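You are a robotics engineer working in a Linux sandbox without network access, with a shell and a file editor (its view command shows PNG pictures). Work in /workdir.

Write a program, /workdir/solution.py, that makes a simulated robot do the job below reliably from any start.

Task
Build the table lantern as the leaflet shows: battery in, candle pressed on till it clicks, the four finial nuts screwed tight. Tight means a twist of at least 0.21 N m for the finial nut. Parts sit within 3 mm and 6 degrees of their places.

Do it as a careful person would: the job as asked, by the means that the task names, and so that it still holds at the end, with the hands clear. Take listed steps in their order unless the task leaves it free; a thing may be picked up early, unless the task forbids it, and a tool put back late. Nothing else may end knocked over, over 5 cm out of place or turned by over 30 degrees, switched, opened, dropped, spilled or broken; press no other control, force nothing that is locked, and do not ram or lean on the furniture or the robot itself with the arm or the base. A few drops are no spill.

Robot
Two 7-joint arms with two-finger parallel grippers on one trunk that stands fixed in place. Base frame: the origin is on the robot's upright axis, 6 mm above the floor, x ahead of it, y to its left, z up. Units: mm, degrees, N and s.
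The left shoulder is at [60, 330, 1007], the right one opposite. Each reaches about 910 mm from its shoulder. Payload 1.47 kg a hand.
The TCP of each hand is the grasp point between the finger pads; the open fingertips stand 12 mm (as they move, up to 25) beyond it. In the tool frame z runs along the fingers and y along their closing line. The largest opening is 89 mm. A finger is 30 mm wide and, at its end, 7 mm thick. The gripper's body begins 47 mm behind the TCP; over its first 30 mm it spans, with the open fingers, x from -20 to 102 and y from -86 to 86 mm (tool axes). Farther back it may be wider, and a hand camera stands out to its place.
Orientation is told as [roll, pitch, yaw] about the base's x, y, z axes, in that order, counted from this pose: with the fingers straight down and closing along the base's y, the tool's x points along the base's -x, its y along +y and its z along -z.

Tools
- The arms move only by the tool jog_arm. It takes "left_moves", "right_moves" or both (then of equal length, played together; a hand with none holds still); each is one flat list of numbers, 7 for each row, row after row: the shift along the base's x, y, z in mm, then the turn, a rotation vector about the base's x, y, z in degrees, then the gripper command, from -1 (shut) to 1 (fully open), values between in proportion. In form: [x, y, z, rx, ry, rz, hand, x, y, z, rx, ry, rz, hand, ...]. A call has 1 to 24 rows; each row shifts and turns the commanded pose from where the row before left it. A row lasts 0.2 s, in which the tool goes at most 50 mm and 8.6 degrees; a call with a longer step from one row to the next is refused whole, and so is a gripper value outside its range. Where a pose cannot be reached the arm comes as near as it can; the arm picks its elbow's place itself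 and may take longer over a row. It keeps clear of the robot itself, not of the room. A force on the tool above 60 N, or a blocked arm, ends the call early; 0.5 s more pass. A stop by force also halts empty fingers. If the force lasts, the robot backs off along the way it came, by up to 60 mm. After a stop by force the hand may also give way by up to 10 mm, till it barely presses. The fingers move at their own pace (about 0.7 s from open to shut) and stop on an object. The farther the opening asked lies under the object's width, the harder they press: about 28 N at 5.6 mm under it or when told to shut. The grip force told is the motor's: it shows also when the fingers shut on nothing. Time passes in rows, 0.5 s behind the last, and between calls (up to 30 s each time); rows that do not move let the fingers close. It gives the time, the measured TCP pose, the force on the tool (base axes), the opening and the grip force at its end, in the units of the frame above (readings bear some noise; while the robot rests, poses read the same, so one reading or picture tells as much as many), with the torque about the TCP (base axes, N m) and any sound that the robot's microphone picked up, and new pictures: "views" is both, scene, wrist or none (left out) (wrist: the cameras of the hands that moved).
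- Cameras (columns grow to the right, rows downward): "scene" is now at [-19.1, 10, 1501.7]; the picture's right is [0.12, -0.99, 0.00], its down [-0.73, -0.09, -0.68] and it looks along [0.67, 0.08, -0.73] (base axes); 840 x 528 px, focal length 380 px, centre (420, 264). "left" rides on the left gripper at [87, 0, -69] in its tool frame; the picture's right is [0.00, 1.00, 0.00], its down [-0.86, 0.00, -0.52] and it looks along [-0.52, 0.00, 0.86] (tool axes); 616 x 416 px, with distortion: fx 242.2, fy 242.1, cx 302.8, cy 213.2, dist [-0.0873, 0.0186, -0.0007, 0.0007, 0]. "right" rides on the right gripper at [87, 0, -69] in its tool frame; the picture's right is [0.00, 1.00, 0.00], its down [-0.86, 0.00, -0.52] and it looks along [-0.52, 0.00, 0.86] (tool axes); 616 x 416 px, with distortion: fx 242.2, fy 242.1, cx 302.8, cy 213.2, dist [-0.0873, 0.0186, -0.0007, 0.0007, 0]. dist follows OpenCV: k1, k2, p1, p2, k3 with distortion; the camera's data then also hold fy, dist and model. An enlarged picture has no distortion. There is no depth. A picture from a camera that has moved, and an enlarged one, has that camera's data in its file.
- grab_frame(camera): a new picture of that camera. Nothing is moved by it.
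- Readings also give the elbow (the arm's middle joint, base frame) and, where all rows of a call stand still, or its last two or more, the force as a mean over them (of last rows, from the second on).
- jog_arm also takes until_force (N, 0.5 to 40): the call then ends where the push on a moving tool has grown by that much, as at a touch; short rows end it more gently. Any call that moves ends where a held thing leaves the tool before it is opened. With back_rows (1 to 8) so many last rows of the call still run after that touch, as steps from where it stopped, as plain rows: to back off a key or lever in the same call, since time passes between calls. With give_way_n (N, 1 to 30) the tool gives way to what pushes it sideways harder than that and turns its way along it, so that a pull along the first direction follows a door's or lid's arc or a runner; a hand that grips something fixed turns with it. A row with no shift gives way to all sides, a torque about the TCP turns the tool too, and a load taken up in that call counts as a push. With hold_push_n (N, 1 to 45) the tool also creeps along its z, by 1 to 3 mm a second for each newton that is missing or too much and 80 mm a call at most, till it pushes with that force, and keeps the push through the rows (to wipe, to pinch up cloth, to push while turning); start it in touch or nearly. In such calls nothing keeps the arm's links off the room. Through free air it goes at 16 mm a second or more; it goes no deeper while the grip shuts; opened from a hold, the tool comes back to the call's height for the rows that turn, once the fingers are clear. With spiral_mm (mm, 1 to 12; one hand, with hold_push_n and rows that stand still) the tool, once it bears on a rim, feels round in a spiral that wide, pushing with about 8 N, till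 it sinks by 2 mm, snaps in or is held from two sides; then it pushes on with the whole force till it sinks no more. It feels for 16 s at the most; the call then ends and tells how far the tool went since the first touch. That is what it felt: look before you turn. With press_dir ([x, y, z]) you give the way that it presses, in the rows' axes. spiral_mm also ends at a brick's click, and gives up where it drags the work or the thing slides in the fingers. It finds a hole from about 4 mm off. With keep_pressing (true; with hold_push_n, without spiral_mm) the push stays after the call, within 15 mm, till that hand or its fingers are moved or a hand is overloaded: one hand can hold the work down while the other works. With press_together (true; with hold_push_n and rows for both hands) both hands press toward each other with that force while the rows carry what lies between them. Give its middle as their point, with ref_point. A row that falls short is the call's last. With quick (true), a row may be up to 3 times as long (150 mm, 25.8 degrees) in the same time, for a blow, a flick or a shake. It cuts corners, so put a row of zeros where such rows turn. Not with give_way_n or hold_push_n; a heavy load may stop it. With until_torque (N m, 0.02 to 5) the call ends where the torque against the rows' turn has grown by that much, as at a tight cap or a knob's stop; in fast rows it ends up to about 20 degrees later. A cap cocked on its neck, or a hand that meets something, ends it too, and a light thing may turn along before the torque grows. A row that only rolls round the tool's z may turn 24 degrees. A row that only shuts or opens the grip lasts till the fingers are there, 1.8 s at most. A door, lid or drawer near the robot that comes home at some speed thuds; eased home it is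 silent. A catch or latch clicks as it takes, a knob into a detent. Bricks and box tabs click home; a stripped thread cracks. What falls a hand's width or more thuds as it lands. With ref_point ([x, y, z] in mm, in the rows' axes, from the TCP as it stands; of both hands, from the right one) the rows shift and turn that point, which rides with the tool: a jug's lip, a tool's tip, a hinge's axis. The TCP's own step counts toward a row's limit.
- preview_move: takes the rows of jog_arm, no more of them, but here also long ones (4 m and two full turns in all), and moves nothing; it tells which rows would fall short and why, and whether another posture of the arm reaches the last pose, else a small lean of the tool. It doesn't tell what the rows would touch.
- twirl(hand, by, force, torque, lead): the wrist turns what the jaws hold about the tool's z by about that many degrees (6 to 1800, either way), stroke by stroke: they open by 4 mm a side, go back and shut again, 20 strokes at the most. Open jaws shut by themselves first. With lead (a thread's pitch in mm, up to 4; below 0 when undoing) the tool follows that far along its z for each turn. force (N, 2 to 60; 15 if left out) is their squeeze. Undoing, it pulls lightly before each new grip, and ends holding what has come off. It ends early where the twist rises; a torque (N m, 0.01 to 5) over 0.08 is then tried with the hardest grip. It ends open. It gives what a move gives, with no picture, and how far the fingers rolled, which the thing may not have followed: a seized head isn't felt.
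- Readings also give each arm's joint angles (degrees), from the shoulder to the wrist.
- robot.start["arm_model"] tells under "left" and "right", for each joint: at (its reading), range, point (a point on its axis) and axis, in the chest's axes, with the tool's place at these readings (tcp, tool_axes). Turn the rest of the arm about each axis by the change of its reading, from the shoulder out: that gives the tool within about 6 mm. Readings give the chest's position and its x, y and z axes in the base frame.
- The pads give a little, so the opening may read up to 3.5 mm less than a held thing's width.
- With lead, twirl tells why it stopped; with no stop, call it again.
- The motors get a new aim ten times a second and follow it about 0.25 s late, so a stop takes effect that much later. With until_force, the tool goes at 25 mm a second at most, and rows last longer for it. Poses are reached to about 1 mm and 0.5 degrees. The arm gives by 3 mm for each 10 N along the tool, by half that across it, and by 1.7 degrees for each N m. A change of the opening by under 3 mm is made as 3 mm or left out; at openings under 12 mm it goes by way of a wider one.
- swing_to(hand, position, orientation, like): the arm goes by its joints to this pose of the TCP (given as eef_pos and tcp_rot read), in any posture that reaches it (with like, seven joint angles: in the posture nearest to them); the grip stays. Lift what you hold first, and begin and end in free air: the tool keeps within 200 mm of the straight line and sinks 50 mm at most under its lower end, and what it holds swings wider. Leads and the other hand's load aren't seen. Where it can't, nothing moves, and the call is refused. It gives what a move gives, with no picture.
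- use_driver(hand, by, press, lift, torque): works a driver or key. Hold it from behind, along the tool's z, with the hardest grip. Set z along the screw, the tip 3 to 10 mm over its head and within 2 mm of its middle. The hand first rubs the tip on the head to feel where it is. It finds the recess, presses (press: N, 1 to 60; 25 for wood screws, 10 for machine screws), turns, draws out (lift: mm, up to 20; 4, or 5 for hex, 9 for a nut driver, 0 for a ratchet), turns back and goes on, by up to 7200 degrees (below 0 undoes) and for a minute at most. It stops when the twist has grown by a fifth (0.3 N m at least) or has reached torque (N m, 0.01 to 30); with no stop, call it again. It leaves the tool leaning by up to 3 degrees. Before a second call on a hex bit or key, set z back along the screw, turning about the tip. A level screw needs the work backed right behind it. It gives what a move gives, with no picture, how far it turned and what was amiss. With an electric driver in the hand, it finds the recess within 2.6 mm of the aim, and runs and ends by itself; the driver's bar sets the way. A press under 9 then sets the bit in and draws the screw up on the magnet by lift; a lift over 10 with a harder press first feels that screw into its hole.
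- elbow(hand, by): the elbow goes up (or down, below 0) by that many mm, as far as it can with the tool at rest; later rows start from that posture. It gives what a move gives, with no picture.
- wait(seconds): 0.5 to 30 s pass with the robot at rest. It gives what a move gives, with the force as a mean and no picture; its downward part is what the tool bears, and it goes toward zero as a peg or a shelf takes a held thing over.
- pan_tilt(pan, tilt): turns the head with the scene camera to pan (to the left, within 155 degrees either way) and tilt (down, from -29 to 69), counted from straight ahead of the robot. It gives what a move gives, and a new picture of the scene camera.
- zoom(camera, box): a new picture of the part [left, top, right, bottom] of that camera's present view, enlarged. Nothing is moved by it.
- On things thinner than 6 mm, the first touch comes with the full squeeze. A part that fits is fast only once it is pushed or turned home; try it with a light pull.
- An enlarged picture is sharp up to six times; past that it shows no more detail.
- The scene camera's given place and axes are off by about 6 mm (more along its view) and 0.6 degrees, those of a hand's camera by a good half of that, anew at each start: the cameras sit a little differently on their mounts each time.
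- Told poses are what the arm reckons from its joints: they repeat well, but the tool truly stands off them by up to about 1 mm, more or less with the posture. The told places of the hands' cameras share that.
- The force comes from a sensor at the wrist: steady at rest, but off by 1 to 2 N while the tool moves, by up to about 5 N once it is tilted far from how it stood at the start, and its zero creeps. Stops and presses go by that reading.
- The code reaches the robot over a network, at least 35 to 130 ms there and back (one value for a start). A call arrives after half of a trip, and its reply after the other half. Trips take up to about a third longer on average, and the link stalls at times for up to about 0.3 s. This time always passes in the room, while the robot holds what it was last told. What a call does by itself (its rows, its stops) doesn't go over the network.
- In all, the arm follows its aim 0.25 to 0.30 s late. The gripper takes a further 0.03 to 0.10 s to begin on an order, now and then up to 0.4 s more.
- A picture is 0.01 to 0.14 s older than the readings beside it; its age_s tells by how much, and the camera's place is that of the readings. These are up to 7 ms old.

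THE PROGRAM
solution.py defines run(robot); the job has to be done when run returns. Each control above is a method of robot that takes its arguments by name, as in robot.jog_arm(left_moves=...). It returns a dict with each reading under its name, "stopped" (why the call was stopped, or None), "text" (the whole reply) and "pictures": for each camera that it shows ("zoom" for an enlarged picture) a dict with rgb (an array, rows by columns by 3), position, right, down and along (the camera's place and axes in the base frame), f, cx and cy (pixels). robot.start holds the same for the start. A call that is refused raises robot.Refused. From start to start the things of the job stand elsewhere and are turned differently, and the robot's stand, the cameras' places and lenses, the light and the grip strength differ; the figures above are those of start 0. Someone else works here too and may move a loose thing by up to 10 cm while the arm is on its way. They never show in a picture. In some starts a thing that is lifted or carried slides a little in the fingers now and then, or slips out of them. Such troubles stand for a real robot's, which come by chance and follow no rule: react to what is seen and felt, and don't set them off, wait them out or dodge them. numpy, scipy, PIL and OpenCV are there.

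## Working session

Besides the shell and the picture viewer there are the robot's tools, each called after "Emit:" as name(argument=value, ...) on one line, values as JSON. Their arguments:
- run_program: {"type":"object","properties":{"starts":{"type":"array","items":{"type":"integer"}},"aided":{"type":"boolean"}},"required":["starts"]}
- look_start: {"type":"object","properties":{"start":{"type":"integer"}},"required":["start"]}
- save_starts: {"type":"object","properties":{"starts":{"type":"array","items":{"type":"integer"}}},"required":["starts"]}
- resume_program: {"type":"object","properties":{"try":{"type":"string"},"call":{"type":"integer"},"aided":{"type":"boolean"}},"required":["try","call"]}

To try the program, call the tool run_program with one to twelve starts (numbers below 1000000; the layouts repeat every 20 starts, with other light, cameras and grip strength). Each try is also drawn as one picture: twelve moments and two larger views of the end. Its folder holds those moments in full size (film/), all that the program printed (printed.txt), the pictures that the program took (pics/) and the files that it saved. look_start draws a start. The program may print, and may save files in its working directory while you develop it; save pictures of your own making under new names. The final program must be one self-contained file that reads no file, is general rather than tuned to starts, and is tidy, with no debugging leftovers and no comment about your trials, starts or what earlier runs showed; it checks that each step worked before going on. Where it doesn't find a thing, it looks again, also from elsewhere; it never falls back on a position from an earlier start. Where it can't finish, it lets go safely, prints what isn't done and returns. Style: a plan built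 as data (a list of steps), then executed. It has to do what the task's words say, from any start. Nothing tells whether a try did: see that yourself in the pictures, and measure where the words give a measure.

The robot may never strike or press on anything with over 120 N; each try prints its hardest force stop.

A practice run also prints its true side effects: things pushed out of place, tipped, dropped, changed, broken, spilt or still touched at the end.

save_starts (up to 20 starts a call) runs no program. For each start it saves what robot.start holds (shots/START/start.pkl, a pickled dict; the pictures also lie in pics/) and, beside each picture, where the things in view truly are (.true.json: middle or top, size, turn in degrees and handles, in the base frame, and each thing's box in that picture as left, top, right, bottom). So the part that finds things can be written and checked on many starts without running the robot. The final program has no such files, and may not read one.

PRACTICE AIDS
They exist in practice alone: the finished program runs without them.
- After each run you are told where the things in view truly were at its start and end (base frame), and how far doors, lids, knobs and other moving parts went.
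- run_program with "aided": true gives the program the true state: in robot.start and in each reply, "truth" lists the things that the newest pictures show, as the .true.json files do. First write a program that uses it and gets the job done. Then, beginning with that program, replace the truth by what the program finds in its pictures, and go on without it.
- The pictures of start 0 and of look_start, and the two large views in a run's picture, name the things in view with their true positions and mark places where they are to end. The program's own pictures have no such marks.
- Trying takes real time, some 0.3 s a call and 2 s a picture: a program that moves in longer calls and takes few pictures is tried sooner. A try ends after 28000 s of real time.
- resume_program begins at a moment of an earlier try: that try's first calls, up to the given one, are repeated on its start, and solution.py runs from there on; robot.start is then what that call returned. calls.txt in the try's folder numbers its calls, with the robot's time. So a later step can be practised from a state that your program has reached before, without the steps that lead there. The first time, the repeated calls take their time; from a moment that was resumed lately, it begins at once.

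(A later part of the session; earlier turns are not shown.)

```bash
cd /workdir/dev; cat src/90_plan.py; cat src/50_job.py
```

```text
# ---------------------------------------------------------------- the plan

@dataclass
class Step:
    name: str
    action: callable
    arguments: tuple = ()


PLAN = [
    Step("find the kit", survey),
    Step("draw the base within reach", draw_base),
    Step("calibrate the cameras", calibrate),
    Step("battery in", mount, (BATTERY, 0, start_in, press_in)),
    Step("candle pressed on", mount, (CANDLE, 0, set_on, click_on)),
    *(Step(f"post {index + 1}", mount, (POST, index, set_home, nudge)) for index in range(4)),
    *(Step(f"skirt board {index + 1}", mount, (SKIRT, index, set_home, nudge)) for index in range(4)),
    *(Step(f"lattice panel {index + 1}", mount, (PANEL, index, set_home, nudge)) for index in range(4)),
    Step("top frame", mount, (FRAME, 0, set_home, nudge)),
    *(Step(f"finial nut {index + 1} tight", mount, (NUT, index, set_on, screw_tight)) for index in range(4)),
    Step("roof", mount, (ROOF, 0, set_home, nudge)),
    Step("hands clear", Job.rest),
]
ATTEMPTS = 12


def back_off(job):
    """Draws the working hand straight up; a held part that will not come along is left where it sticks."""
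    hand = job.busy
    if hand is None or job.table is None:
        return
    top = job.lantern.corners[-1, 2] + 20
    if hand.load is not None and hand.load.place[2] < top - 5:
        if "force" in str(hand.rise(hand.pose[2, 3] + top - hand.load.place[2], until_force=12)) and hand.force[2] < -5:
            hand.let_go()
    if hand.load is None:
        hand.grip(max(hand.asked, min(hand.opening + 12, OPEN)))
        hand.rise(top + 45)


def regroup(job, attempt):
    """Gets ready for another attempt; a part still in the hand is given a new grip at every second one."""
    back_off(job)
    if job.busy and job.busy.load is not None:
        relocate(job, job.lantern, "lantern")
        if attempt % 2 == 0:
            job.way.hold, job.way.put = job.busy.hold, None
    elif len(job.stores) == 2:
        if job.way and not job.way.placed:
            job.lost.append(job.way.part)
            job.way = None
        take_stock(job)


def perform(job, step):
    job.forgive()
    for attempt in range(ATTEMPTS):
        try:
            if attempt:
                regroup(job, attempt)
            step.action(job, *step.arguments)
            return True
        except Setback as setback:
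            print(f"{step.name}: {setback}")
        except Impasse as impasse:
            print(f"{step.name}: {impasse}")
            break
    return False


def shelve(job):
    if job.busy and job.busy.load is not None:
        put_down(job, None)


def lay_aside(job):
    """Lays what is still held on the table beside the kit."""
    hand = job.busy
    if hand and hand.load is not None:
        aside = carry(job.table.pose, (130, 560 * np.sign(hand.shoulder[1]), 200))
        hand.travel(shift(*aside) @ pointing(hand.outward(aside), 20), job.things())
        hand.move(-200 * UP, 5, until_force=4)
        hand.let_go()


def give_up(job):
    """Puts down what is held and takes the hands away."""
    for action in (back_off, shelve, back_off, lay_aside, back_off, Job.rest):
        try:
            action(job)
        except Setback as setback:
            print(f"giving up: {setback}")


def execute(job, plan):
    for index, step in enumerate(plan):
        if not perform(job, step):
            give_up(job)
            print("Not done:", "; ".join(left.name for left in plan[index:]))
            return
    print("The lantern is built.")


def run(robot):
    execute(Job(robot), PLAN)
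# ---------------------------------------------------------------- what is known about the table

SEEN, CLEARLY_SEEN = 0.45, 0.6              # least support for a thing to count as seen
STANDING = (5, 5, 0.5, 0, 0, 5)             # spread of a thing that stands at a known height
SAG = (0.4, 0.4, 0.4, 0.05, 0.05, 0.05)     # spread of a hand's camera about its told pose
FAR_SAG = (0.8, 0.8, 0.8, 0, 0, 0)          # and of a camera that watches from afar
TABLE_SEARCH = upright(700, 0, 740)         # middle of the room in which the kit is first looked for
EDGE, WHOLE_EDGE = (Shape(4).line((0, -half, 0), (0, half, 0)) for half in (110, 400))


class Job:
    def __init__(self, robot):
        self.link = Link(robot)
        self.hands = [Hand(self.link, side) for side in ("left", "right")]
        self.head = Camera(self.link, "scene")
        self.watchers = [self.head]
        self.table, self.lantern, self.stores, self.origins = None, None, {}, {}
        self.loose, self.lost, self.seated = [], [], []
        self.busy, self.way = None, None
        self.blocked = []       # spots at which a part could not be put down

    def things(self, but=None):
        return [thing for thing in (self.table, self.lantern, *self.stores.values(), *self.loose) if thing not in (None, but)]

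    def pieces(self):
        """The things with the lantern taken apart, so that each is of one colour."""
        seated = [Body(kind.shape, self.lantern.pose @ seat) for kind, seat in self.seated]
        return [*self.things(self.lantern), Body(BASE, self.lantern.pose), *seated]

    def vacant(self, places):
        return np.min([thing.gaps(np.add(places, 3 * UP)) for thing in self.things()], axis=0) > 1

    def lose(self, part):
        self.loose.remove(part)
        self.lost.append(part)

    def forgive(self):
        """Gives the grips, pushes and spots that have failed another chance."""
        self.blocked = []
        for hand in self.hands:
            hand.failures = []
        for part in self.loose + self.lost:
            part.balked = ()

    def hands_for(self, place):
        return sorted(self.hands, key=lambda hand: norm(place - hand.shoulder))

    def use(self, hand):
        """Makes this the working hand, with the other one out of its way."""
        if self.busy is not hand:
            self.rest()
        self.busy = hand
        return hand

    def rest(self):
        if self.busy:
            self.busy.cross(self.busy.parking, self.things())
            self.busy.park()
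            if self.busy.load is None:
                self.busy.grip(OPEN)
            self.busy = None

    def turn_head(self, pan):
        self.head.note(self.link("pan_tilt", pan=pan, tilt=48)["pictures"]["scene"])

    def look(self, camera, points, margin=8.0):
        screens = [hand.body(with_camera=hand is not camera.hand) for hand in self.hands if hand in (camera.hand, self.busy)]
        return camera.view(points, screens, margin)

    def views(self, points, margin=12.0):
        """Pictures of the points from the working hand, the head and the parked hands."""
        self.link("wait", seconds=0.5)
        near = [self.look(self.busy.camera, points, margin)] if self.busy else []
        far = [self.look(camera, points, margin + 15) for camera in self.watchers if camera is self.head or camera.hand is not self.busy]
        for view in far:
            view.sag.expect(FAR_SAG)
        return near + far

    def look_from(self, hand, target, distance, yaw, lean):
        """Brings the hand's camera to look at the target from this distance."""
        focus = carry(hand.camera.seat, (0, 0, distance))
        self.use(hand).travel(hand.eased(shift(*target) @ pointing(yaw, lean) @ shift(*-focus), focus), self.things())
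        self.link("wait", seconds=0.5)


def patch(middle, depth, width):
    """The corners of a level rectangle about this pose."""
    return carry(middle, [(depth / 2 * i, width / 2 * j, 0) for i, j in CORNERS])


def discover(job, shape, name):
    """Finds a large thing anywhere on the table with the head camera."""
    for pan, swing in ((0, 30), (15, 90), (-15, 180)):
        if pan:
            job.turn_head(pan)
        middle = TABLE_SEARCH if job.table is None else upright(*TABLE_SEARCH[:2, 3], job.table.place[2])
        view = job.look(job.head, patch(middle, 500, 1160))
        poses = [middle @ turn(z=yaw) for yaw in range(-swing, swing + 1, 6)]
        for _, pose in search([view], shape, poses, (240, 540), 6, keep=3):
            body = Body(shape, pose)
            if track([job.look(job.head, body.corners, 20)], body, [], 12, 6, (5, 5, 2, 0, 0, 5)) > SEEN:
                return body
    raise Setback(f"the {name} was not found")


def survey(job):
    """Finds the base, the tray, the rack and the table's near edge."""
    for hand in job.hands:
        hand.park()
    job.turn_head(0)
    job.lantern = base = discover(job, BASE, "base")
    hand = job.use(job.hands[0])
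    from_head = job.look(job.head, base.corners, 20)
    hand.travel(shift(*(base.place + (-200, 60, 330))) @ pointing(-20, 45), [])
    job.look_from(hand, base.place + 60 * UP, 400, hand.outward(base.place), 50)
    from_hand = job.look(hand.camera, base.corners, 40)
    before = base.pose
    if track([from_hand], base, [], 45, 4, (9, 9, 15, 0, 0, 5), rises=(-20, -10, 0, 10, 20)) < SEEN:
        raise Setback("the hand's camera does not see the base")
    job.head.mount.pose = inv(from_head.told) @ shift(*base.place - before[:3, 3]) @ from_head.pose
    fit([from_hand, from_head], [base.expect((3, 3, 3, 0, 0, 2))], cameras=[job.head])
    job.table = Body(TABLE, find_edge(job, hand))
    job.rest()
    for store, shape in (("tray", TRAY), ("rack", RACK)):
        job.stores[store] = discover(job, stocked(store, shape), store)


def find_edge(job, hand):
    """The table's near edge: the first long line on the way from the base to the robot."""
    for back in (270, 340):
        edge = shift(*job.lantern.place * (1, 0.5, 1) - (back, 0, 0))
        job.look_from(hand, edge[:3, 3], 400, 0, 10)
        view = job.look(hand.camera, patch(edge, 220, 240))
        lines = search([view], EDGE, [edge @ turn(z=yaw) for yaw in range(-12, 13)], (100, 0.5), 2, keep=8)
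        lines = [pose for score, pose in lines if score > 0.6]
        if lines:
            return max(lines, key=lambda pose: pose[0, 3])
    raise Setback("the table's edge was not found")


def relocate(job, body, name):
    """Brings the pose of the lantern, the tray or the rack up to date, wherever it has gone."""
    before, trials = upright(*body.place[:2], job.table.place[2], yaw_of(body.pose)), []
    for reach, swing in ((12, 6), (36, 18), (130, 45)):
        body.pose = before
        trials.append((track(job.views(body.corners, reach), body, job.things(), reach, swing, STANDING), body.pose))
        agreed = len(trials) > 1 and norm(step_between(trials[-2][1], body.pose)) < 3
        if trials[-1][0] > (SEEN if agreed else CLEARLY_SEEN):
            break
    share, body.pose = max(trials, key=lambda trial: trial[0])
    if share < SEEN:
        body.pose = before
        raise Setback(f"the {name} was not found")


# ---------------------------------------------------------------- drawing the base within reach

TRAIL = 0.0042      # degrees by which the base swings round for each mm of pull and mm of lever


def choose_workplace(job):
    """Near the table's edge, between the arms, clear of the tray and with room for a hand beside the rack."""
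    places = []
    for y in range(-60, 101, 5):
        x = max(carry(job.table.pose, (0, y + side - job.table.place[1], 0))[0] for side in (-75, 75)) + 80
        pose = upright(max(x, 560), y, job.table.place[2])
        room = Body(BASE, pose).gap(job.stores.values(), 30) + Body(BASE, pose).gap([job.stores["rack"]], 75) / 3
        stretch = 1 + max(x - 575, 0) / 4
        places.append((room - stretch * (y - 10) ** 2 / 180, pose))
    return max(places, key=lambda place: place[0])[1]


def rod_grasp(job, rod, pull):
    """A hand and a pose from which to pinch this rod and pull it, so low down that the base does not tip."""
    options = []
    for hand, yaw, lean in itertools.product(job.hands, range(-45, 46, 15), (62, 68)):
        pose = shift(*rod) @ pointing(yaw, lean) @ shift(z=-10)
        back = carry(turn(z=yaw), (-55, 0, 15))
        stations = [shift(*offset) @ pose for offset in (0 * back, back, pull, pull + back)]
        if all(hand.reaches(station) for station in stations):
            room = min(hand.body(station, 35).gap(job.things(job.lantern), 25) for station in stations)
            room = min(room, hand.body(pose, 35).gap([job.lantern], 25) + 15)
            options.append((room + 6 * (hand is job.busy) - abs(yaw) / 15 - lean / 6, room, hand, pose, back))
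    _, room, hand, pose, back = max(options, key=lambda option: option[0], default=(0, 0, None, None, None))
    if room < 5:
        raise Setback("no hand can get at the base")
    return job.use(hand), pose, back


def draw_base(job):
    """Walks the base to the workplace, pulling its two near rods in turn."""
    lantern, workplace, height = job.lantern, choose_workplace(job), 70
    for _ in range(24):
        relocate(job, lantern, "base")
        square = upright(*lantern.place, wrap(yaw_of(lantern.pose), 90))
        near = [(-ROD, ROD, height), (-ROD, -ROD, height)]
        rods = carry(square, near)
        lags = (carry(workplace, near) - rods) * (1, 1, 0)
        first, second = np.argsort(-norm(lags, axis=1))
        if norm(lags[first]) < 9:
            lantern.pose = square
            job.rest()
            return
        pull = lags[first] * min(1, 1 - (norm(lags[second]) - 36) / norm(lags[first]))
        hand, pose, back = rod_grasp(job, rods[first], pull)
        hand.grip(35)
        if norm(hand.pose[:3, 3] - pose[:3, 3]) < 160 and hand.pose[0, 3] < pose[0, 3] - 20:
            hand.follow([shift(*back) @ pose], 25)
        else:
            hand.travel(shift(*back) @ pose, job.things())
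        if hand.follow([pose], 12, until_force=5):
            height = min(height + 4, 82)
        else:
            hand.grip(0)
            if 3 < hand.opening < 9:
                hand.move(pull, 10)
                swing = TRAIL * np.cross(rods[first] - lantern.place, pull)[2]
                lantern.pose = shift(*rods[first] + pull) @ turn(z=swing) @ shift(*-rods[first]) @ lantern.pose
            hand.grip(35)
        hand.move(back, 20)
    raise Setback("the base does not come to the workplace")


def calibrate(job):
    """Learns how the three cameras sit on their mounts from several views of the base, the tray and the rack."""
    lantern, views = job.lantern, []
    for hand, (store, whole) in zip(job.hands, job.stores.items()):
        job.look_from(hand, whole.place + 30 * UP, 380, hand.outward(whole.place), 25)
        of_store, of_base = job.look(hand.camera, whole.corners, 20), []
        for roll, lean, distance in ((-100, 8, 290), (100, 8, 290), (0, 8, 290), (0, 60, 330)):
            job.look_from(hand, lantern.place + 70 * UP, distance, hand.outward(lantern.place) + roll, lean)
            of_base += [job.look(hand.camera, points) for points in (lantern.corners, lantern.corners[::2])]
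            of_base[-1].sag = of_base[-2].sag.expect(SAG)
        fit(of_base, [lantern.expect((4, 4, 4, 0, 0, 2))], job.things(), slack=6, cameras=[hand.camera])
        if support(of_base, lantern) < SEEN:
            hand.camera.mount.pose = np.eye(4)
            raise Setback("the base is not where it was")
        whole.pose = upright(*whole.place[:2], lantern.place[2], yaw_of(whole.pose))
        if track([of_store], whole, [lantern], 16, 2, STANDING) < SEEN:
            raise Setback(f"the {store} is not where it was")
        of_store.sag.expect(SAG)
        views += [*of_base, of_store]
    job.rest()
    bodies = [lantern, *job.stores.values()]
    job.watchers = [job.head] + [hand.camera.parked() for hand in job.hands]
    for camera in job.watchers:
        from_afar = [job.look(camera, body.corners, 15) for body in bodies]
        fit(from_afar, [body.hold_fixed() for body in bodies], slack=8 if camera is job.head else 4, cameras=[camera])
        views += from_afar
    cameras = job.watchers + [hand.camera for hand in job.hands]
    fit(views, [body.expect((2, 2, 1, 0, 0, 1)) for body in bodies], slack=2, cameras=cameras)
    edge = Body(WHOLE_EDGE, shift(z=lantern.place[2] - job.table.place[2]) @ job.table.pose, (4, 0, 0, 0, 0, 0.7))
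    fit([job.look(camera, edge.corners, 15) for camera in job.watchers], [edge], slack=6)
    job.table.pose = edge.pose
    job.stores["tray"].shape, job.stores["rack"].shape = TRAY, RACK
    job.origins = {name: store.place for name, store in job.stores.items()}
    job.loose = [Part(kind, job.stores[kind.store].pose @ home) for kind in KINDS for home in kind.homes]
```

```bash
cd /workdir/dev; cat src/70_seat.py; cat src/60_take.py
```

```text
# ---------------------------------------------------------------- taking, carrying and putting down

LOOPS = (1.0, 1.5, 2.0, 2.5, 3.0)   # radii with which a blocked part feels for its way


def take(job, way):
    """Picks the part up."""
    part, kind, hand = way.part, way.part.kind, job.use(way.hand)
    near = approach(part.straightened @ way.take @ inv(way.hold))
    bottom, top = np.sort(part.corners[:, 2])[[0, -1]] - carry(near, hand.body(near, way.gape).shape.skin)[:, 2].min()
    hand.travel(hand.eased(shift(z=max(top + 22, bottom + 85)) @ near, way.hold[:3, 3]), job.things(), way.gape)
    sight_loose(job, part)
    pose = part.straightened @ way.take
    tool = pose @ inv(way.hold)
    near = shift(*kind.height * (part.pose - part.straightened)[:3, 2]) @ approach(tool)
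    if not hand.follow([hand.eased(shift(z=top + 6) @ near, way.hold[:3, 3]), near, *stretch(near, tool)], 5, until_force=5):
        hand.settle(tool, tolerance=0.5)
    arrived = norm(step_between(hand.pose, tool)) < 3
    if arrived:
        hand.grip(0)
    if not way.width - 4 < hand.opening < way.width + 2:
        hand.failures.append(tool)
        hand.grip(way.gape)
        hand.follow([approach(hand.pose)], 10)
        job.lose(part)
        raise Setback(f"the fingers {'did not close on' if arrived else 'met something beside'} the {kind.name}")
    job.loose.remove(part)
    job.way, hand.load, hand.hold = way, part, inv(hand.pose) @ pose
    hand.hold[1, 3] = way.hold[1, 3]
    hand.move(14 * UP, 5)


def sight_hold(job, hand, views):
    """Measures how the part sits in the fingers; it may have slid down or swung between the pads."""
    part, pads = hand.load, hand.pose @ shift(z=17)
    part.pose = hand.pose @ hand.hold
    spread, pivot = np.array([2, 0.6, 2, 0.8, 2, 0.8 * (part.kind.fold > 0)]), carry(inv(part.pose), pads[:3, 3])
    for drops, swings in (((0,), (0,)), ((-4, 0, 4, 8, 12), (-8, -4, 0, 4, 8))):
        starts = [shift(z=-drop) @ pads @ turn(y=swing) @ inv(pads) @ hand.pose @ hand.hold for drop in drops for swing in swings]
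        part.pose = hand.pose @ hand.hold
        share = fit_best(views, part, starts, job.things(), spread, 2.5, pivot)
        if share > 0.7:
            break
    hand.hold = inv(hand.pose) @ part.pose
    part.expect(0.3 * spread, pivot)


def sight_lantern(job, views, others):
    """Fits the lantern, and the far cameras to it."""
    lantern = job.lantern
    lantern.pose = upright(*lantern.place[:2], job.table.place[2], yaw_of(lantern.pose))
    fit(views, [lantern.expect((1.5, 1.5, 0.6, 0, 0, 0.6))], others, slack=3)
    if support(views, lantern, others, least=0) < SEEN:
        raise Setback("the lantern is not where it was")
    for view in views:
        view.sag.expect(view.sag.spread / 4)


def sight_load(job, hand, seat, close):
    """Measures the held part and the lantern in the same pictures; from close by, only the mouth of the guide counts."""
    part, lantern = hand.load, job.lantern
    mouth = carry(seat @ shift(z=part.kind.gates[0]), part.shape.corners[::2])
    views = job.views(np.r_[part.corners, carry(lantern.pose, mouth)], 14)
    sight_lantern(job, views, [part, *job.loose])
    sight_hold(job, hand, views)
    if close:
        near = Body(lantern.shape.between(mouth.min(0) - 20, mouth.max(0) + 20), lantern.pose, (1, 1, 0.6, 0, 0, 0.3))
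        for view in views[1:]:
            view.sag.expect(FAR_SAG)
        fit(views, [part, near], job.loose, slack=1.2)
        lantern.pose, hand.hold = near.pose, inv(hand.pose) @ part.pose


def tool_over(hand, target, height):
    """The tool's pose that holds its load this high over the target."""
    return hand.eased(shift(z=height) @ target @ inv(hand.hold), hand.hold[:3, 3])


def aim(hand, target, height):
    goal = tool_over(hand, target, height)
    if hand.follow([goal], 4, until_force=5):
        raise Setback(f"the {hand.load.kind.name} met something on its way down")
    hand.settle(goal, hand.hold[:3, 3])
    hand.tare = hand.force
    log("aimed", to_vector(inv(target) @ hand.load.pose))


def bring_over(job, way, seat):
    """Sets the held part exactly over the mouth of its guide."""
    hand, lantern, gate = way.hand, job.lantern, way.part.kind.gates[0]
    clear, put = lantern.shape.corners[-1, 2] + 20 - seat[2, 3], None
    while put is None or not np.allclose(put, way.put):
        put = way.put
        hand.travel(tool_over(hand, lantern.pose @ seat @ put, clear), job.things())
        sight_load(job, hand, seat @ put, close=False)
        if way.part.shape.apart(way.hold, hand.hold) > 3:
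            way.hold = hand.hold
            plan_put(job, way, seat)
    descent = [tool_over(hand, lantern.pose @ seat @ put, height) for height in np.linspace(clear, gate + 14, 5)]
    if hand.follow(descent, 5, until_force=5):
        raise Setback(f"the {way.part.kind.name} met something on its way down")
    sight_load(job, hand, seat @ put, close=True)
    aim(hand, lantern.pose @ seat @ put, gate + 3)


def wriggle(hand, radius, guided):
    """Presses lightly and leads the held part's foot round a small loop; a guided part is swayed about the grip."""
    start, foot = hand.pose, hand.load.place
    size = norm(hand.load.shape.corners[-1, :2])
    poses = []
    for index in range(11):
        offset = carry(turn(z=45 * index + 100 * radius), (radius * (0 < index < 10), 0, 0))
        twist = min(30 * radius / size, 2.5) * np.sin(0.4 * np.pi * index) * (hand.load.kind.fold > 0)
        sway = np.degrees(np.cross(offset, UP) / (start[2, 3] - foot[2])) if guided else np.zeros(3)
        poses.append(stepped(start, np.r_[offset * (not guided) - 2 * UP, sway + twist * UP]))
    hand.follow(poses)


def lower(hand, target, gates, goal, enough):
    """Lowers the held part toward the goal's height over the target, slowly at each gate.

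    Where it is blocked above the height that is enough, it feels for its way. Returns the height that it got to."""
    part, blocked_at, tries = hand.load, np.inf, 0
    while True:
        hand.relax()
        height, steps = part.place[2] - target[2, 3], []
        while height > goal or not steps:
            pace = 1 if any(-2 < height - gate < 8 for gate in (*gates, 0)) else min(5, max(1, height - goal))
            steps.append(np.r_[0, 0, -pace, 0, 0, 0])
            height -= pace
        hand.jog(steps, until_force=3.5)
        height = part.place[2] - target[2, 3]
        log("lower", goal, to_vector(inv(target) @ part.pose), hand.force - hand.tare)
        if height < enough:
            return height
        blocked_at, tries = height, 0 if height < blocked_at - 2 else tries + 1
        if tries == len(LOOPS):
            raise Setback(f"the {part.kind.name} does not go in")
        hand.relax()
        wriggle(hand, LOOPS[tries], guided=part.kind is POST and height < 60)


def put_down(job, seat):
    """Puts the held part on a free spot, from which it can be taken anew for this seat."""
    way, hand, part = job.way, job.way.hand, job.way.part
    rest = plan_rest(job, way, free_spots(job, part, True), seat) or plan_rest(job, way, free_spots(job, part, False), seat)
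    if rest is None:
        raise Setback(f"there is no room to put the {part.kind.name} down")
    spot, pose = rest
    gate = 10 * (part.kind.store == "rack")
    hand.travel(tool_over(hand, pose, gate + 25), job.things())
    sight_hold(job, hand, job.views(part.corners))
    try:
        aim(hand, pose, gate + 4)
        lower(hand, pose, (gate,), goal=-5, enough=5)
    except Setback:
        job.blocked.append(spot)
        raise
    hand.let_go()
    part.pose = spot
    job.loose.insert(0, part)
    job.way = None


def get_at(job, kind, seat):
    """Takes a part of this kind, or pushes one toward where it can be taken.

    One that lies by the lantern comes first, one on which another leans last."""
    def rank(part):
        bears = any(tilt_of(other.pose) > tilt_of(part.pose) and other.gap([part], 3) < 3 for other in waiting)
        return bears, part.gap([job.lantern]) > 15

    waiting = [part for part in job.loose if part.kind is kind]
    for _, group in itertools.groupby(sorted(waiting, key=rank), rank):
        parts = list(group)
        way = choose_way(job, parts, seat)
        if way:
            log("way", way.hand.side, to_vector(way.hold), "direct" * (way.put is not None))
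            return take(job, way)
        for part in sorted(parts, key=lambda part: part.stands):
            push = Pusher(job, part).first_push()
            if push:
                return shove(job, part, push)
    job.lose(waiting[0])
    job.forgive()
    raise Setback(f"the {kind.name} lies where it cannot be gripped")


def fetch(job, kind, seat):
    """Gets a part of this kind into a grip in which it can be seated."""
    for _ in range(24):
        if job.way is None:
            get_at(job, kind, seat)
        elif job.way.put is None:
            put_down(job, seat)
        else:
            return job.way
    raise Impasse(f"the {kind.name} cannot be gripped for its seat")


# ---------------------------------------------------------------- seating and fastening

TIGHT = 0.21        # N m
SNUG = 0.27         # N m, the twist aimed at
FIRM = 48.0         # N, enough for any push fit
SEATED = 2.0        # mm


def set_home(job, way, seat):
    """Guides the part down to its seat, or as far as the hand can follow it."""
    hand, kind = way.hand, way.part.kind
    if way.fall:
        lower(hand, job.lantern.pose @ seat, kind.gates, goal=way.fall, enough=kind.fall + 6)
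    elif lower(hand, job.lantern.pose @ seat, kind.gates, goal=-6, enough=6) > SEATED:
        sight_load(job, hand, seat, close=False)
        lower(hand, job.lantern.pose @ seat, kind.gates, goal=-6, enough=SEATED)


def set_on(job, way, seat):
    """Sets the part on what it is to be fastened to."""
    gates = way.part.kind.gates
    lower(way.hand, job.lantern.pose @ seat, gates, goal=gates[0] - 9, enough=gates[0] - 2)


def start_in(job, way, seat):
    """Starts the battery in its tight ring."""
    way.hand.move(-6 * UP, 1, until_force=3)
    way.hand.press(9)


def inspect(job, part, seat):
    """Looks how high a part that has been let go sits over its seat; it counts as lost if it is not there."""
    lantern, kind = job.lantern, part.kind
    if job.busy:
        job.busy.rise(lantern.place[2] + max(lantern.shape.corners[-1, 2], seat[2, 3] + kind.height + 8) + 42)
    starts = [lantern.pose @ seat @ shift(z=height) for height in np.arange(0, min(kind.gates[0], 70) + 2, 4)]
    last, part.pose = part.pose, starts[0]
    views = job.views(np.r_[part.corners, carry(starts[-1], part.shape.corners)], 25)
    sight_lantern(job, views, [part, *job.loose])
    if fit_best(views, part, starts, job.things(), (0.7, 0.7, 2, 1, 1, 1.5 * (kind.fold > 0)), 2) < CLEARLY_SEEN - 0.02:
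        part.pose, job.way = last, None
        job.lost.append(part)
        raise Setback(f"the {kind.name} is not on its seat")
    log("inspect", kind.name, to_vector(inv(lantern.pose @ seat) @ part.pose))
    return (inv(lantern.pose @ seat) @ part.pose)[2, 3]


def come_onto(job, part, seat, opening, tips):
    """Brings an upright hand over a placed part, with its fingertips so high above the part's underside."""
    hold = inv(shift(*part.kind.grips[0][:2], tips) @ DOWN @ shift(z=-fingertips(opening)))
    target = upright(*(job.lantern.pose @ seat)[:2, 3], part.place[2], yaw_of(job.lantern.pose @ seat))
    for hand in sorted(job.hands, key=lambda hand: hand is not job.busy):
        spin = best_of((merit(job, Way(part, hand, hold), target @ spin, 4), spin) for spin in part.kind.turns)
        if spin is not None:
            break
    else:
        raise Setback(f"no hand can get at the {part.kind.name}")
    clear = max(job.lantern.corners[-1, 2], part.corners[:, 2].max()) + 15 - target[2, 3] - tips
    job.use(hand).travel(hand.eased(shift(z=clear) @ target @ spin @ inv(hold), hold[:3, 3]), [*job.things(), part])
    hand.grip(max(opening, 30))
    height = inspect(job, part, seat)
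    tool = job.lantern.pose @ seat @ shift(z=height) @ spin @ inv(hold)
    hand.grip(opening)
    if hand.follow([hand.eased(shift(z=rise) @ tool, hold[:3, 3]) for rise in np.linspace(clear, 0, 5)], 5, until_force=5):
        raise Setback(f"the fingers met something above the {part.kind.name}")
    hand.settle(tool, hold[:3, 3], tolerance=0.5)
    hand.tare = hand.force
    return hand


def press_on_top(job, part, seat, opening, top, force, done=lambda: False):
    """Presses with the fingertips on the part, top mm above its underside."""
    hand = come_onto(job, part, seat, opening, top + 5)
    hand.move(-10 * UP, 1.5, until_force=4)
    hand.press(force, done)
    hand.move(8 * UP, 4)


def nudge(job, part, seat, height):
    """Helps a part down that has stuck short of its seat."""
    press_on_top(job, part, seat, 9 * (part.kind is POST), part.kind.height, 12)


def press_in(job, part, seat, height):
    press_on_top(job, part, seat, 0, 21, FIRM)


def click_on(job, part, seat, height):
    def clicked():
        return any(word in sound for sound in job.link.sounds for word in ("snap", "click"))
    if not clicked() or height > SEATED:
        press_on_top(job, part, seat, 20, 55, FIRM, clicked)
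    if not clicked():
        raise Setback("the candle does not click")


def turning(degrees, rows=1):
    return [np.r_[0, 0, 0, -degrees * UP]] * rows


def regrip_nut(hand):
    """Turns the open hand back and takes the hardest grip; returns the torque that it read before."""
    hand.grip(NUT.width + NUT.play)
    hand.jog(turning(min(hand.roll(hand.pose) - 50, 0) / 12, 12) + turning(0))
    idle = hand.torque[2]
    hand.grip(0)
    hand.relax()
    return idle


def tighten(job, hand):
    """Turns the nut on by small steps and returns the most twist that it has borne.

    It stops where the lantern turns along. Where the pads slip early, they hold better in a long brisk stroke."""
    idle, twists, yaw = regrip_nut(hand), [0.0], yaw_of(job.lantern.pose)
    for step in range(1, 13):
        hand.jog(turning(4) + turning(0, 2))
        twists.append(hand.torque[2] - idle)
        if step % 3 == 0:
            relocate(job, job.lantern, "lantern")
        if np.mean(twists[-2:]) >= SNUG or abs(wrap(yaw_of(job.lantern.pose) - yaw)) > 4:
            log("twists", np.array(twists))
            log("along", wrap(yaw_of(job.lantern.pose) - yaw))
            return max(twists)
    log("twists", np.array(twists))
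    log("along", wrap(yaw_of(job.lantern.pose) - yaw))
    for asked in (SNUG, TIGHT + 0.03, TIGHT + 0.01):
        regrip_nut(hand)
        if max(twists) < asked and "torque" in str(hand.jog(turning(8, 8), until_torque=asked)):
            twists.append(asked)
        hand.jog(turning(16, 6))
    log("stroke", max(twists))
    return max(twists)


def screw_tight(job, part, seat, height):
    """Runs the nut down its thread and tightens it."""
    hand = come_onto(job, part, seat, NUT.width + NUT.play, NUT.tips)
    for _ in range(4):
        if job.link("twirl", hand=hand.side, by=1800, force=20, torque=0.12, lead=1.0)["stopped"]:
            break
    twist = tighten(job, hand)
    hand.grip(NUT.width + NUT.play)
    relocate(job, job.lantern, "lantern")
    if twist < TIGHT:
        raise Setback(f"the nut bears only {twist:.2f} N m")


def mount(job, kind, index, insert, fasten):
    """Fetches a part, seats it, fastens it and checks it; after a setback it goes on from where the part is."""
    seat = kind.seats[index]
    way = fetch(job, kind, seat)
    part = way.part
    if way.hand.load is not None:
        bring_over(job, way, seat)
        job.link.sounds.clear()
        way.placed = True
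        insert(job, way, seat @ way.put)
        way.hand.let_go()
    height = inspect(job, part, seat)
    if fasten is not nudge or height > SEATED:
        fasten(job, part, seat, height)
        if inspect(job, part, seat) > SEATED:
            raise Setback(f"the {kind.name} does not sit down on its seat")
    job.lantern.shape = Shape().include(job.lantern.shape).include(kind.shape, seat)
    job.seated.append((kind, seat))
    job.way = None
# ---------------------------------------------------------------- choosing a grip

BRINK = 14.0        # a board that lies over the table's edge keeps its middle this far inside


@dataclass
class Way:
    """How a part is handled: by which hand, its pose in the tool frame, and how it is turned when taken and when put."""
    part: Part
    hand: Hand
    hold: np.ndarray
    take: np.ndarray = None
    put: np.ndarray = None
    fall: float = 0.0
    placed: bool = False

    @property
    def width(self):
        return self.part.kind.width_along(self.hold[1, :3])

    @property
    def gape(self):
        return self.width + self.part.kind.play


def hold_for(kind, grip, lean):
    """The part's pose in the tool frame, from where the fingertips' lowest corner has to be."""
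    sin, cos, span = np.sin(np.radians(lean)), np.cos(np.radians(lean)), kind.shoulder - kind.tips
    corner = max((span / 2 - 16 * sin) * sin / cos - 16 * cos, -0.22 * span * cos / max(sin, 1e-6)), 0, kind.tips
    return inv(shift(*grip) @ shift(*corner) @ pointing(0, lean) @ shift(16, 0, -fingertips(kind.width)))


def usual_ways(job, part, leans):
    return [Way(part, hand, hold_for(part.kind, grip, lean))
            for hand in job.hands_for(part.place) for grip in part.kind.grips for lean in leans]


def makeshift_ways(job, part, pose):
    """Ways to take a part that lies anyhow: from every side, as deep as the things around it allow. The best come first."""
    kind, options = part.kind, []
    things = [thing for thing in job.things(part) if Body(kind.shape, pose).gap([thing], 50) < 50]
    for (take, facing, spots, bite), lean in itertools.product(kind.faces, range(0, 360, 15)):
        frame, width = facing @ turn(y=lean), kind.width_along(facing[:3, 1])
        tool = pose @ take @ frame
        if tilt_of(tool @ DOWN) > TILT_LIMIT:
            continue
        xs, _, zs = carry(inv(frame), spots).T
        sides = np.linspace(xs.min() - 8, xs.max() + 8, 9 if lean else 27)
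        covered = np.abs(xs - sides[:, None]) < 14.5
        firsts = np.where(covered, zs, np.inf).min(1)
        ys = np.linspace(width / 2 + 2.5, (width + kind.play) / 2 + 7, 4)
        starts = [(side + x, y, first - 25) for side, first in zip(sides, firsts) for x in range(-16, 17, 4) for y in (*ys, *-ys)]
        starts, rays = carry(tool, starts), np.tile(tool[:3, 2], (len(starts), 1))
        rooms = np.min([thing.hits(starts, rays, 1.4) for thing in things], axis=0).reshape(len(sides), -1).min(1) - 25
        for (side, under, first, room), depth in itertools.product(zip(sides, covered, firsts, rooms), (20, 12)):
            if depth < 20 and room < depth + 3:
                continue
            tips = min(first + min(room, depth), zs[under].max() + 8)
            held = under & (zs < tips - bite)
            span = np.hypot(np.ptp(xs[held]), np.ptp(zs[held])) if held.any() else 0
            if span >= 6:
                ease = min(span, 20) + 2 * min(tips - first, 10) - (tilt_of(tool @ DOWN) / 18) ** 2 - (tilt_of(frame @ DOWN) / 35) ** 2
                options.append((ease, take, inv(frame @ shift(side, 0, tips - fingertips(width)))))
    options.sort(key=lambda option: -option[0])
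    return [Way(part, hand, hold, take) for _, take, hold in options for hand in job.hands_for(pose[:3, 3])]


def approach(tool):
    """From where the hand comes to this pose: a finger that has to get under a part comes along its own axis."""
    return tool @ shift(z=-40 * (abs(tool[2, 1]) > 0.15))


def merit(job, way, pose, rise=12.0):
    """How well the hand can hold the part at this pose and rise from there; None where it cannot."""
    hand, things = way.hand, job.things(way.part)
    tool = pose @ inv(way.hold)
    top, near = shift(z=rise) @ tool, approach(tool)
    if not all(map(hand.reaches, (tool, top, near))) or hand.body(tool, way.gape).gap(things, 2) < 1.2:
        return None
    shut = hand.body(tool, way.width)
    if shut.gap(things, 1) < 1 or shut.gap([part for part in job.loose if part is not way.part], 2) < 2:
        return None
    room = hand.body(shift(z=8) @ near, way.gape).gap(things, 10)
    passage = (hand.body(shift(z=height) @ near, way.gape) for height in (0, 30, 70, 120))
    if room < 4 or hand.forearm(tool).gap(things, 5) < 5 or any(body.gap([*things, Body(way.part.shape, pose)], 1) < 1 for body in passage):
        return None
    return 3 * room + min(hand.slack(tool), hand.slack(top), 25) - abs(hand.roll(tool)) / 10


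def best_of(options):
    """The option of the highest merit among (merit, option) pairs, or None."""
    return max((pair for pair in options if pair[0] is not None), key=lambda pair: pair[0], default=(None, None))[1]


def plan_take(job, way, pose):
    """Tells whether the part can be taken at this pose. Boards sit loosely in their slots, so the hand may tip them a little."""
    kind = way.part.kind
    for tips in ((0,), (-3, 3)) if kind.store == "rack" else ((0,),):
        takes = [spin @ turn(x=tip) for spin in kind.symmetries for tip in tips]
        way.take = best_of((merit(job, way, pose @ take), take) for take in takes)
        if way.take is not None:
            return True
    return False


def plan_put(job, way, seat):
    """Tells whether the part can be led to the seat, or so near it that it slides home by itself."""
    kind = way.part.kind
    for fall in np.arange(0, kind.fall + 1, 5):
        lowest, rise = job.lantern.pose @ seat @ shift(z=fall), kind.gates[0] + 6 - fall
        put = best_of((merit(job, way, lowest @ spin, rise), spin) for spin in kind.turns)
        if put is not None:
            way.put, way.fall = put, fall + 3 * (fall > 0)
            return True
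    return False


def direct_way(job, part, pose, seat):
    """A way to take the part at this pose and to seat it in the same grip, or None."""
    ways = usual_ways(job, part, part.kind.leans)
    return next((way for way in ways if plan_take(job, way, pose) and plan_put(job, way, seat)), None)


def any_ways(job, part, pose):
    """All ways in which the part can be taken at this pose."""
    yield from (way for way in usual_ways(job, part, (0, 10, 20, 30, 45)) if plan_take(job, way, pose))
    yield from (way for way in makeshift_ways(job, part, pose) if merit(job, way, pose @ way.take) is not None)


def free_spots(job, part, standing):
    """Poses in easy reach at which the part would stand or lie freely, the nearest first.

    Boards stand in the rack, or lie over the table's edge, where their faces can be gripped."""
    kind, things, table = part.kind, job.things(part), job.table.pose
    spots = [job.stores[kind.store].pose @ home for home in kind.homes if standing]
    if kind.store == "rack":
        spots += [table @ shift(BRINK, y) @ kind.lying(yaw) for y in range(-540, 541, 60) for yaw in (45, 135) if not standing]
    else:
        restings = [np.eye(4)] if standing else [kind.lying(yaw) for yaw in range(0, 360, 90) if kind.topples]
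        for x, y, resting in itertools.product(range(30, 260, 20), range(-300, 401, 20), restings):
            spot = table @ shift(x, y)
            floors = floor_under(things, patch(spot, *np.ptp(carry(resting, kind.shape.corners)[:, :2], axis=0) + 20))
            if np.ptp(floors) < 1 and abs(floors[0] - spot[2, 3]) < PLATE + 2 and x > 0.7 * kind.height:
                spots.append(shift(z=floors[0] - spot[2, 3]) @ spot @ resting)
    free = []
    for spot in sorted(spots, key=lambda spot: norm(spot[:3, 3] - part.place)):
        if (max(hand.slack(shift(*spot[:3, 3] + 40 * UP) @ DOWN) for hand in job.hands) > 3 * MARGIN
                and all(norm(step_between(spot, other)) > 35 for other in free + job.blocked)
                and Body(kind.shape, shift(z=7 if kind.store == "tray" else 17) @ spot).gap(things, 7) > 6):
            free.append(spot)
    return free


def astride(job, way, pose):
    """Whether a pin of the tray would come between the fingers that hold the part at this pose."""
    tool = pose @ inv(way.hold)
    return way.hand.reaches(tool) and way.hand.body(tool @ shift(z=-4), 0).gap([job.stores["tray"]], 1) < 1


def plan_rest(job, way, spots, seat):
    """The first of the spots at which the part can be put down and taken anew for its seat, and its pose as it is let go.

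    Squat parts may be let go leaning, since they right themselves. Spots that lead nowhere are struck from the list."""
    part, kind = way.part, way.part.kind
    leans = (0, 25, -25) if kind in (BATTERY, NUT) and spots and tilt_of(spots[0]) < 1 and tilt_of(way.hold @ DOWN) > 50 else (0,)
    fingers = way.hand.body(inv(way.hold), way.gape)
    fingers = carry(fingers.pose, fingers.shape.skin[fingers.shape.skin[:, 2] > -20])
    for lean, spot in itertools.product(leans, spots[:]):
        poses = [spot @ spin @ shift(z=kind.width / 2 * np.sin(np.radians(abs(lean)))) @ turn(y=lean) for spin in kind.turns]
        floor = Body(kind.shape, spot).corners[:, 2].min()
        poses = [pose for pose in poses if (fingers @ pose[2, :3]).min() + pose[2, 3] > floor + 1 and not astride(job, way, pose)]
        pose = best_of((merit(job, way, pose), pose) for pose in poses)
        if pose is not None:
            if seat is None or direct_way(job, part, spot, seat) or tilt_of(spot) > 1 and relay_way(job, part, spot, seat, (True,)):
                return spot, pose
            spots[:] = [other for other in spots if other is not spot]
    return None


def relay_way(job, part, pose, seat, stances=(True, False)):
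    """A way to take the part at this pose and to put it down, standing or else lying, where it can be gripped better."""
    for standing in stances:
        spots = free_spots(job, part, standing)
        for way in any_ways(job, part, pose):
            if plan_rest(job, way, spots, seat):
                return way
    return None


def choose_way(job, parts, seat):
    ways = (plan(job, part, part.straightened, seat) for plan in (direct_way, relay_way) for part in parts)
    return next(filter(None, ways), None)
```

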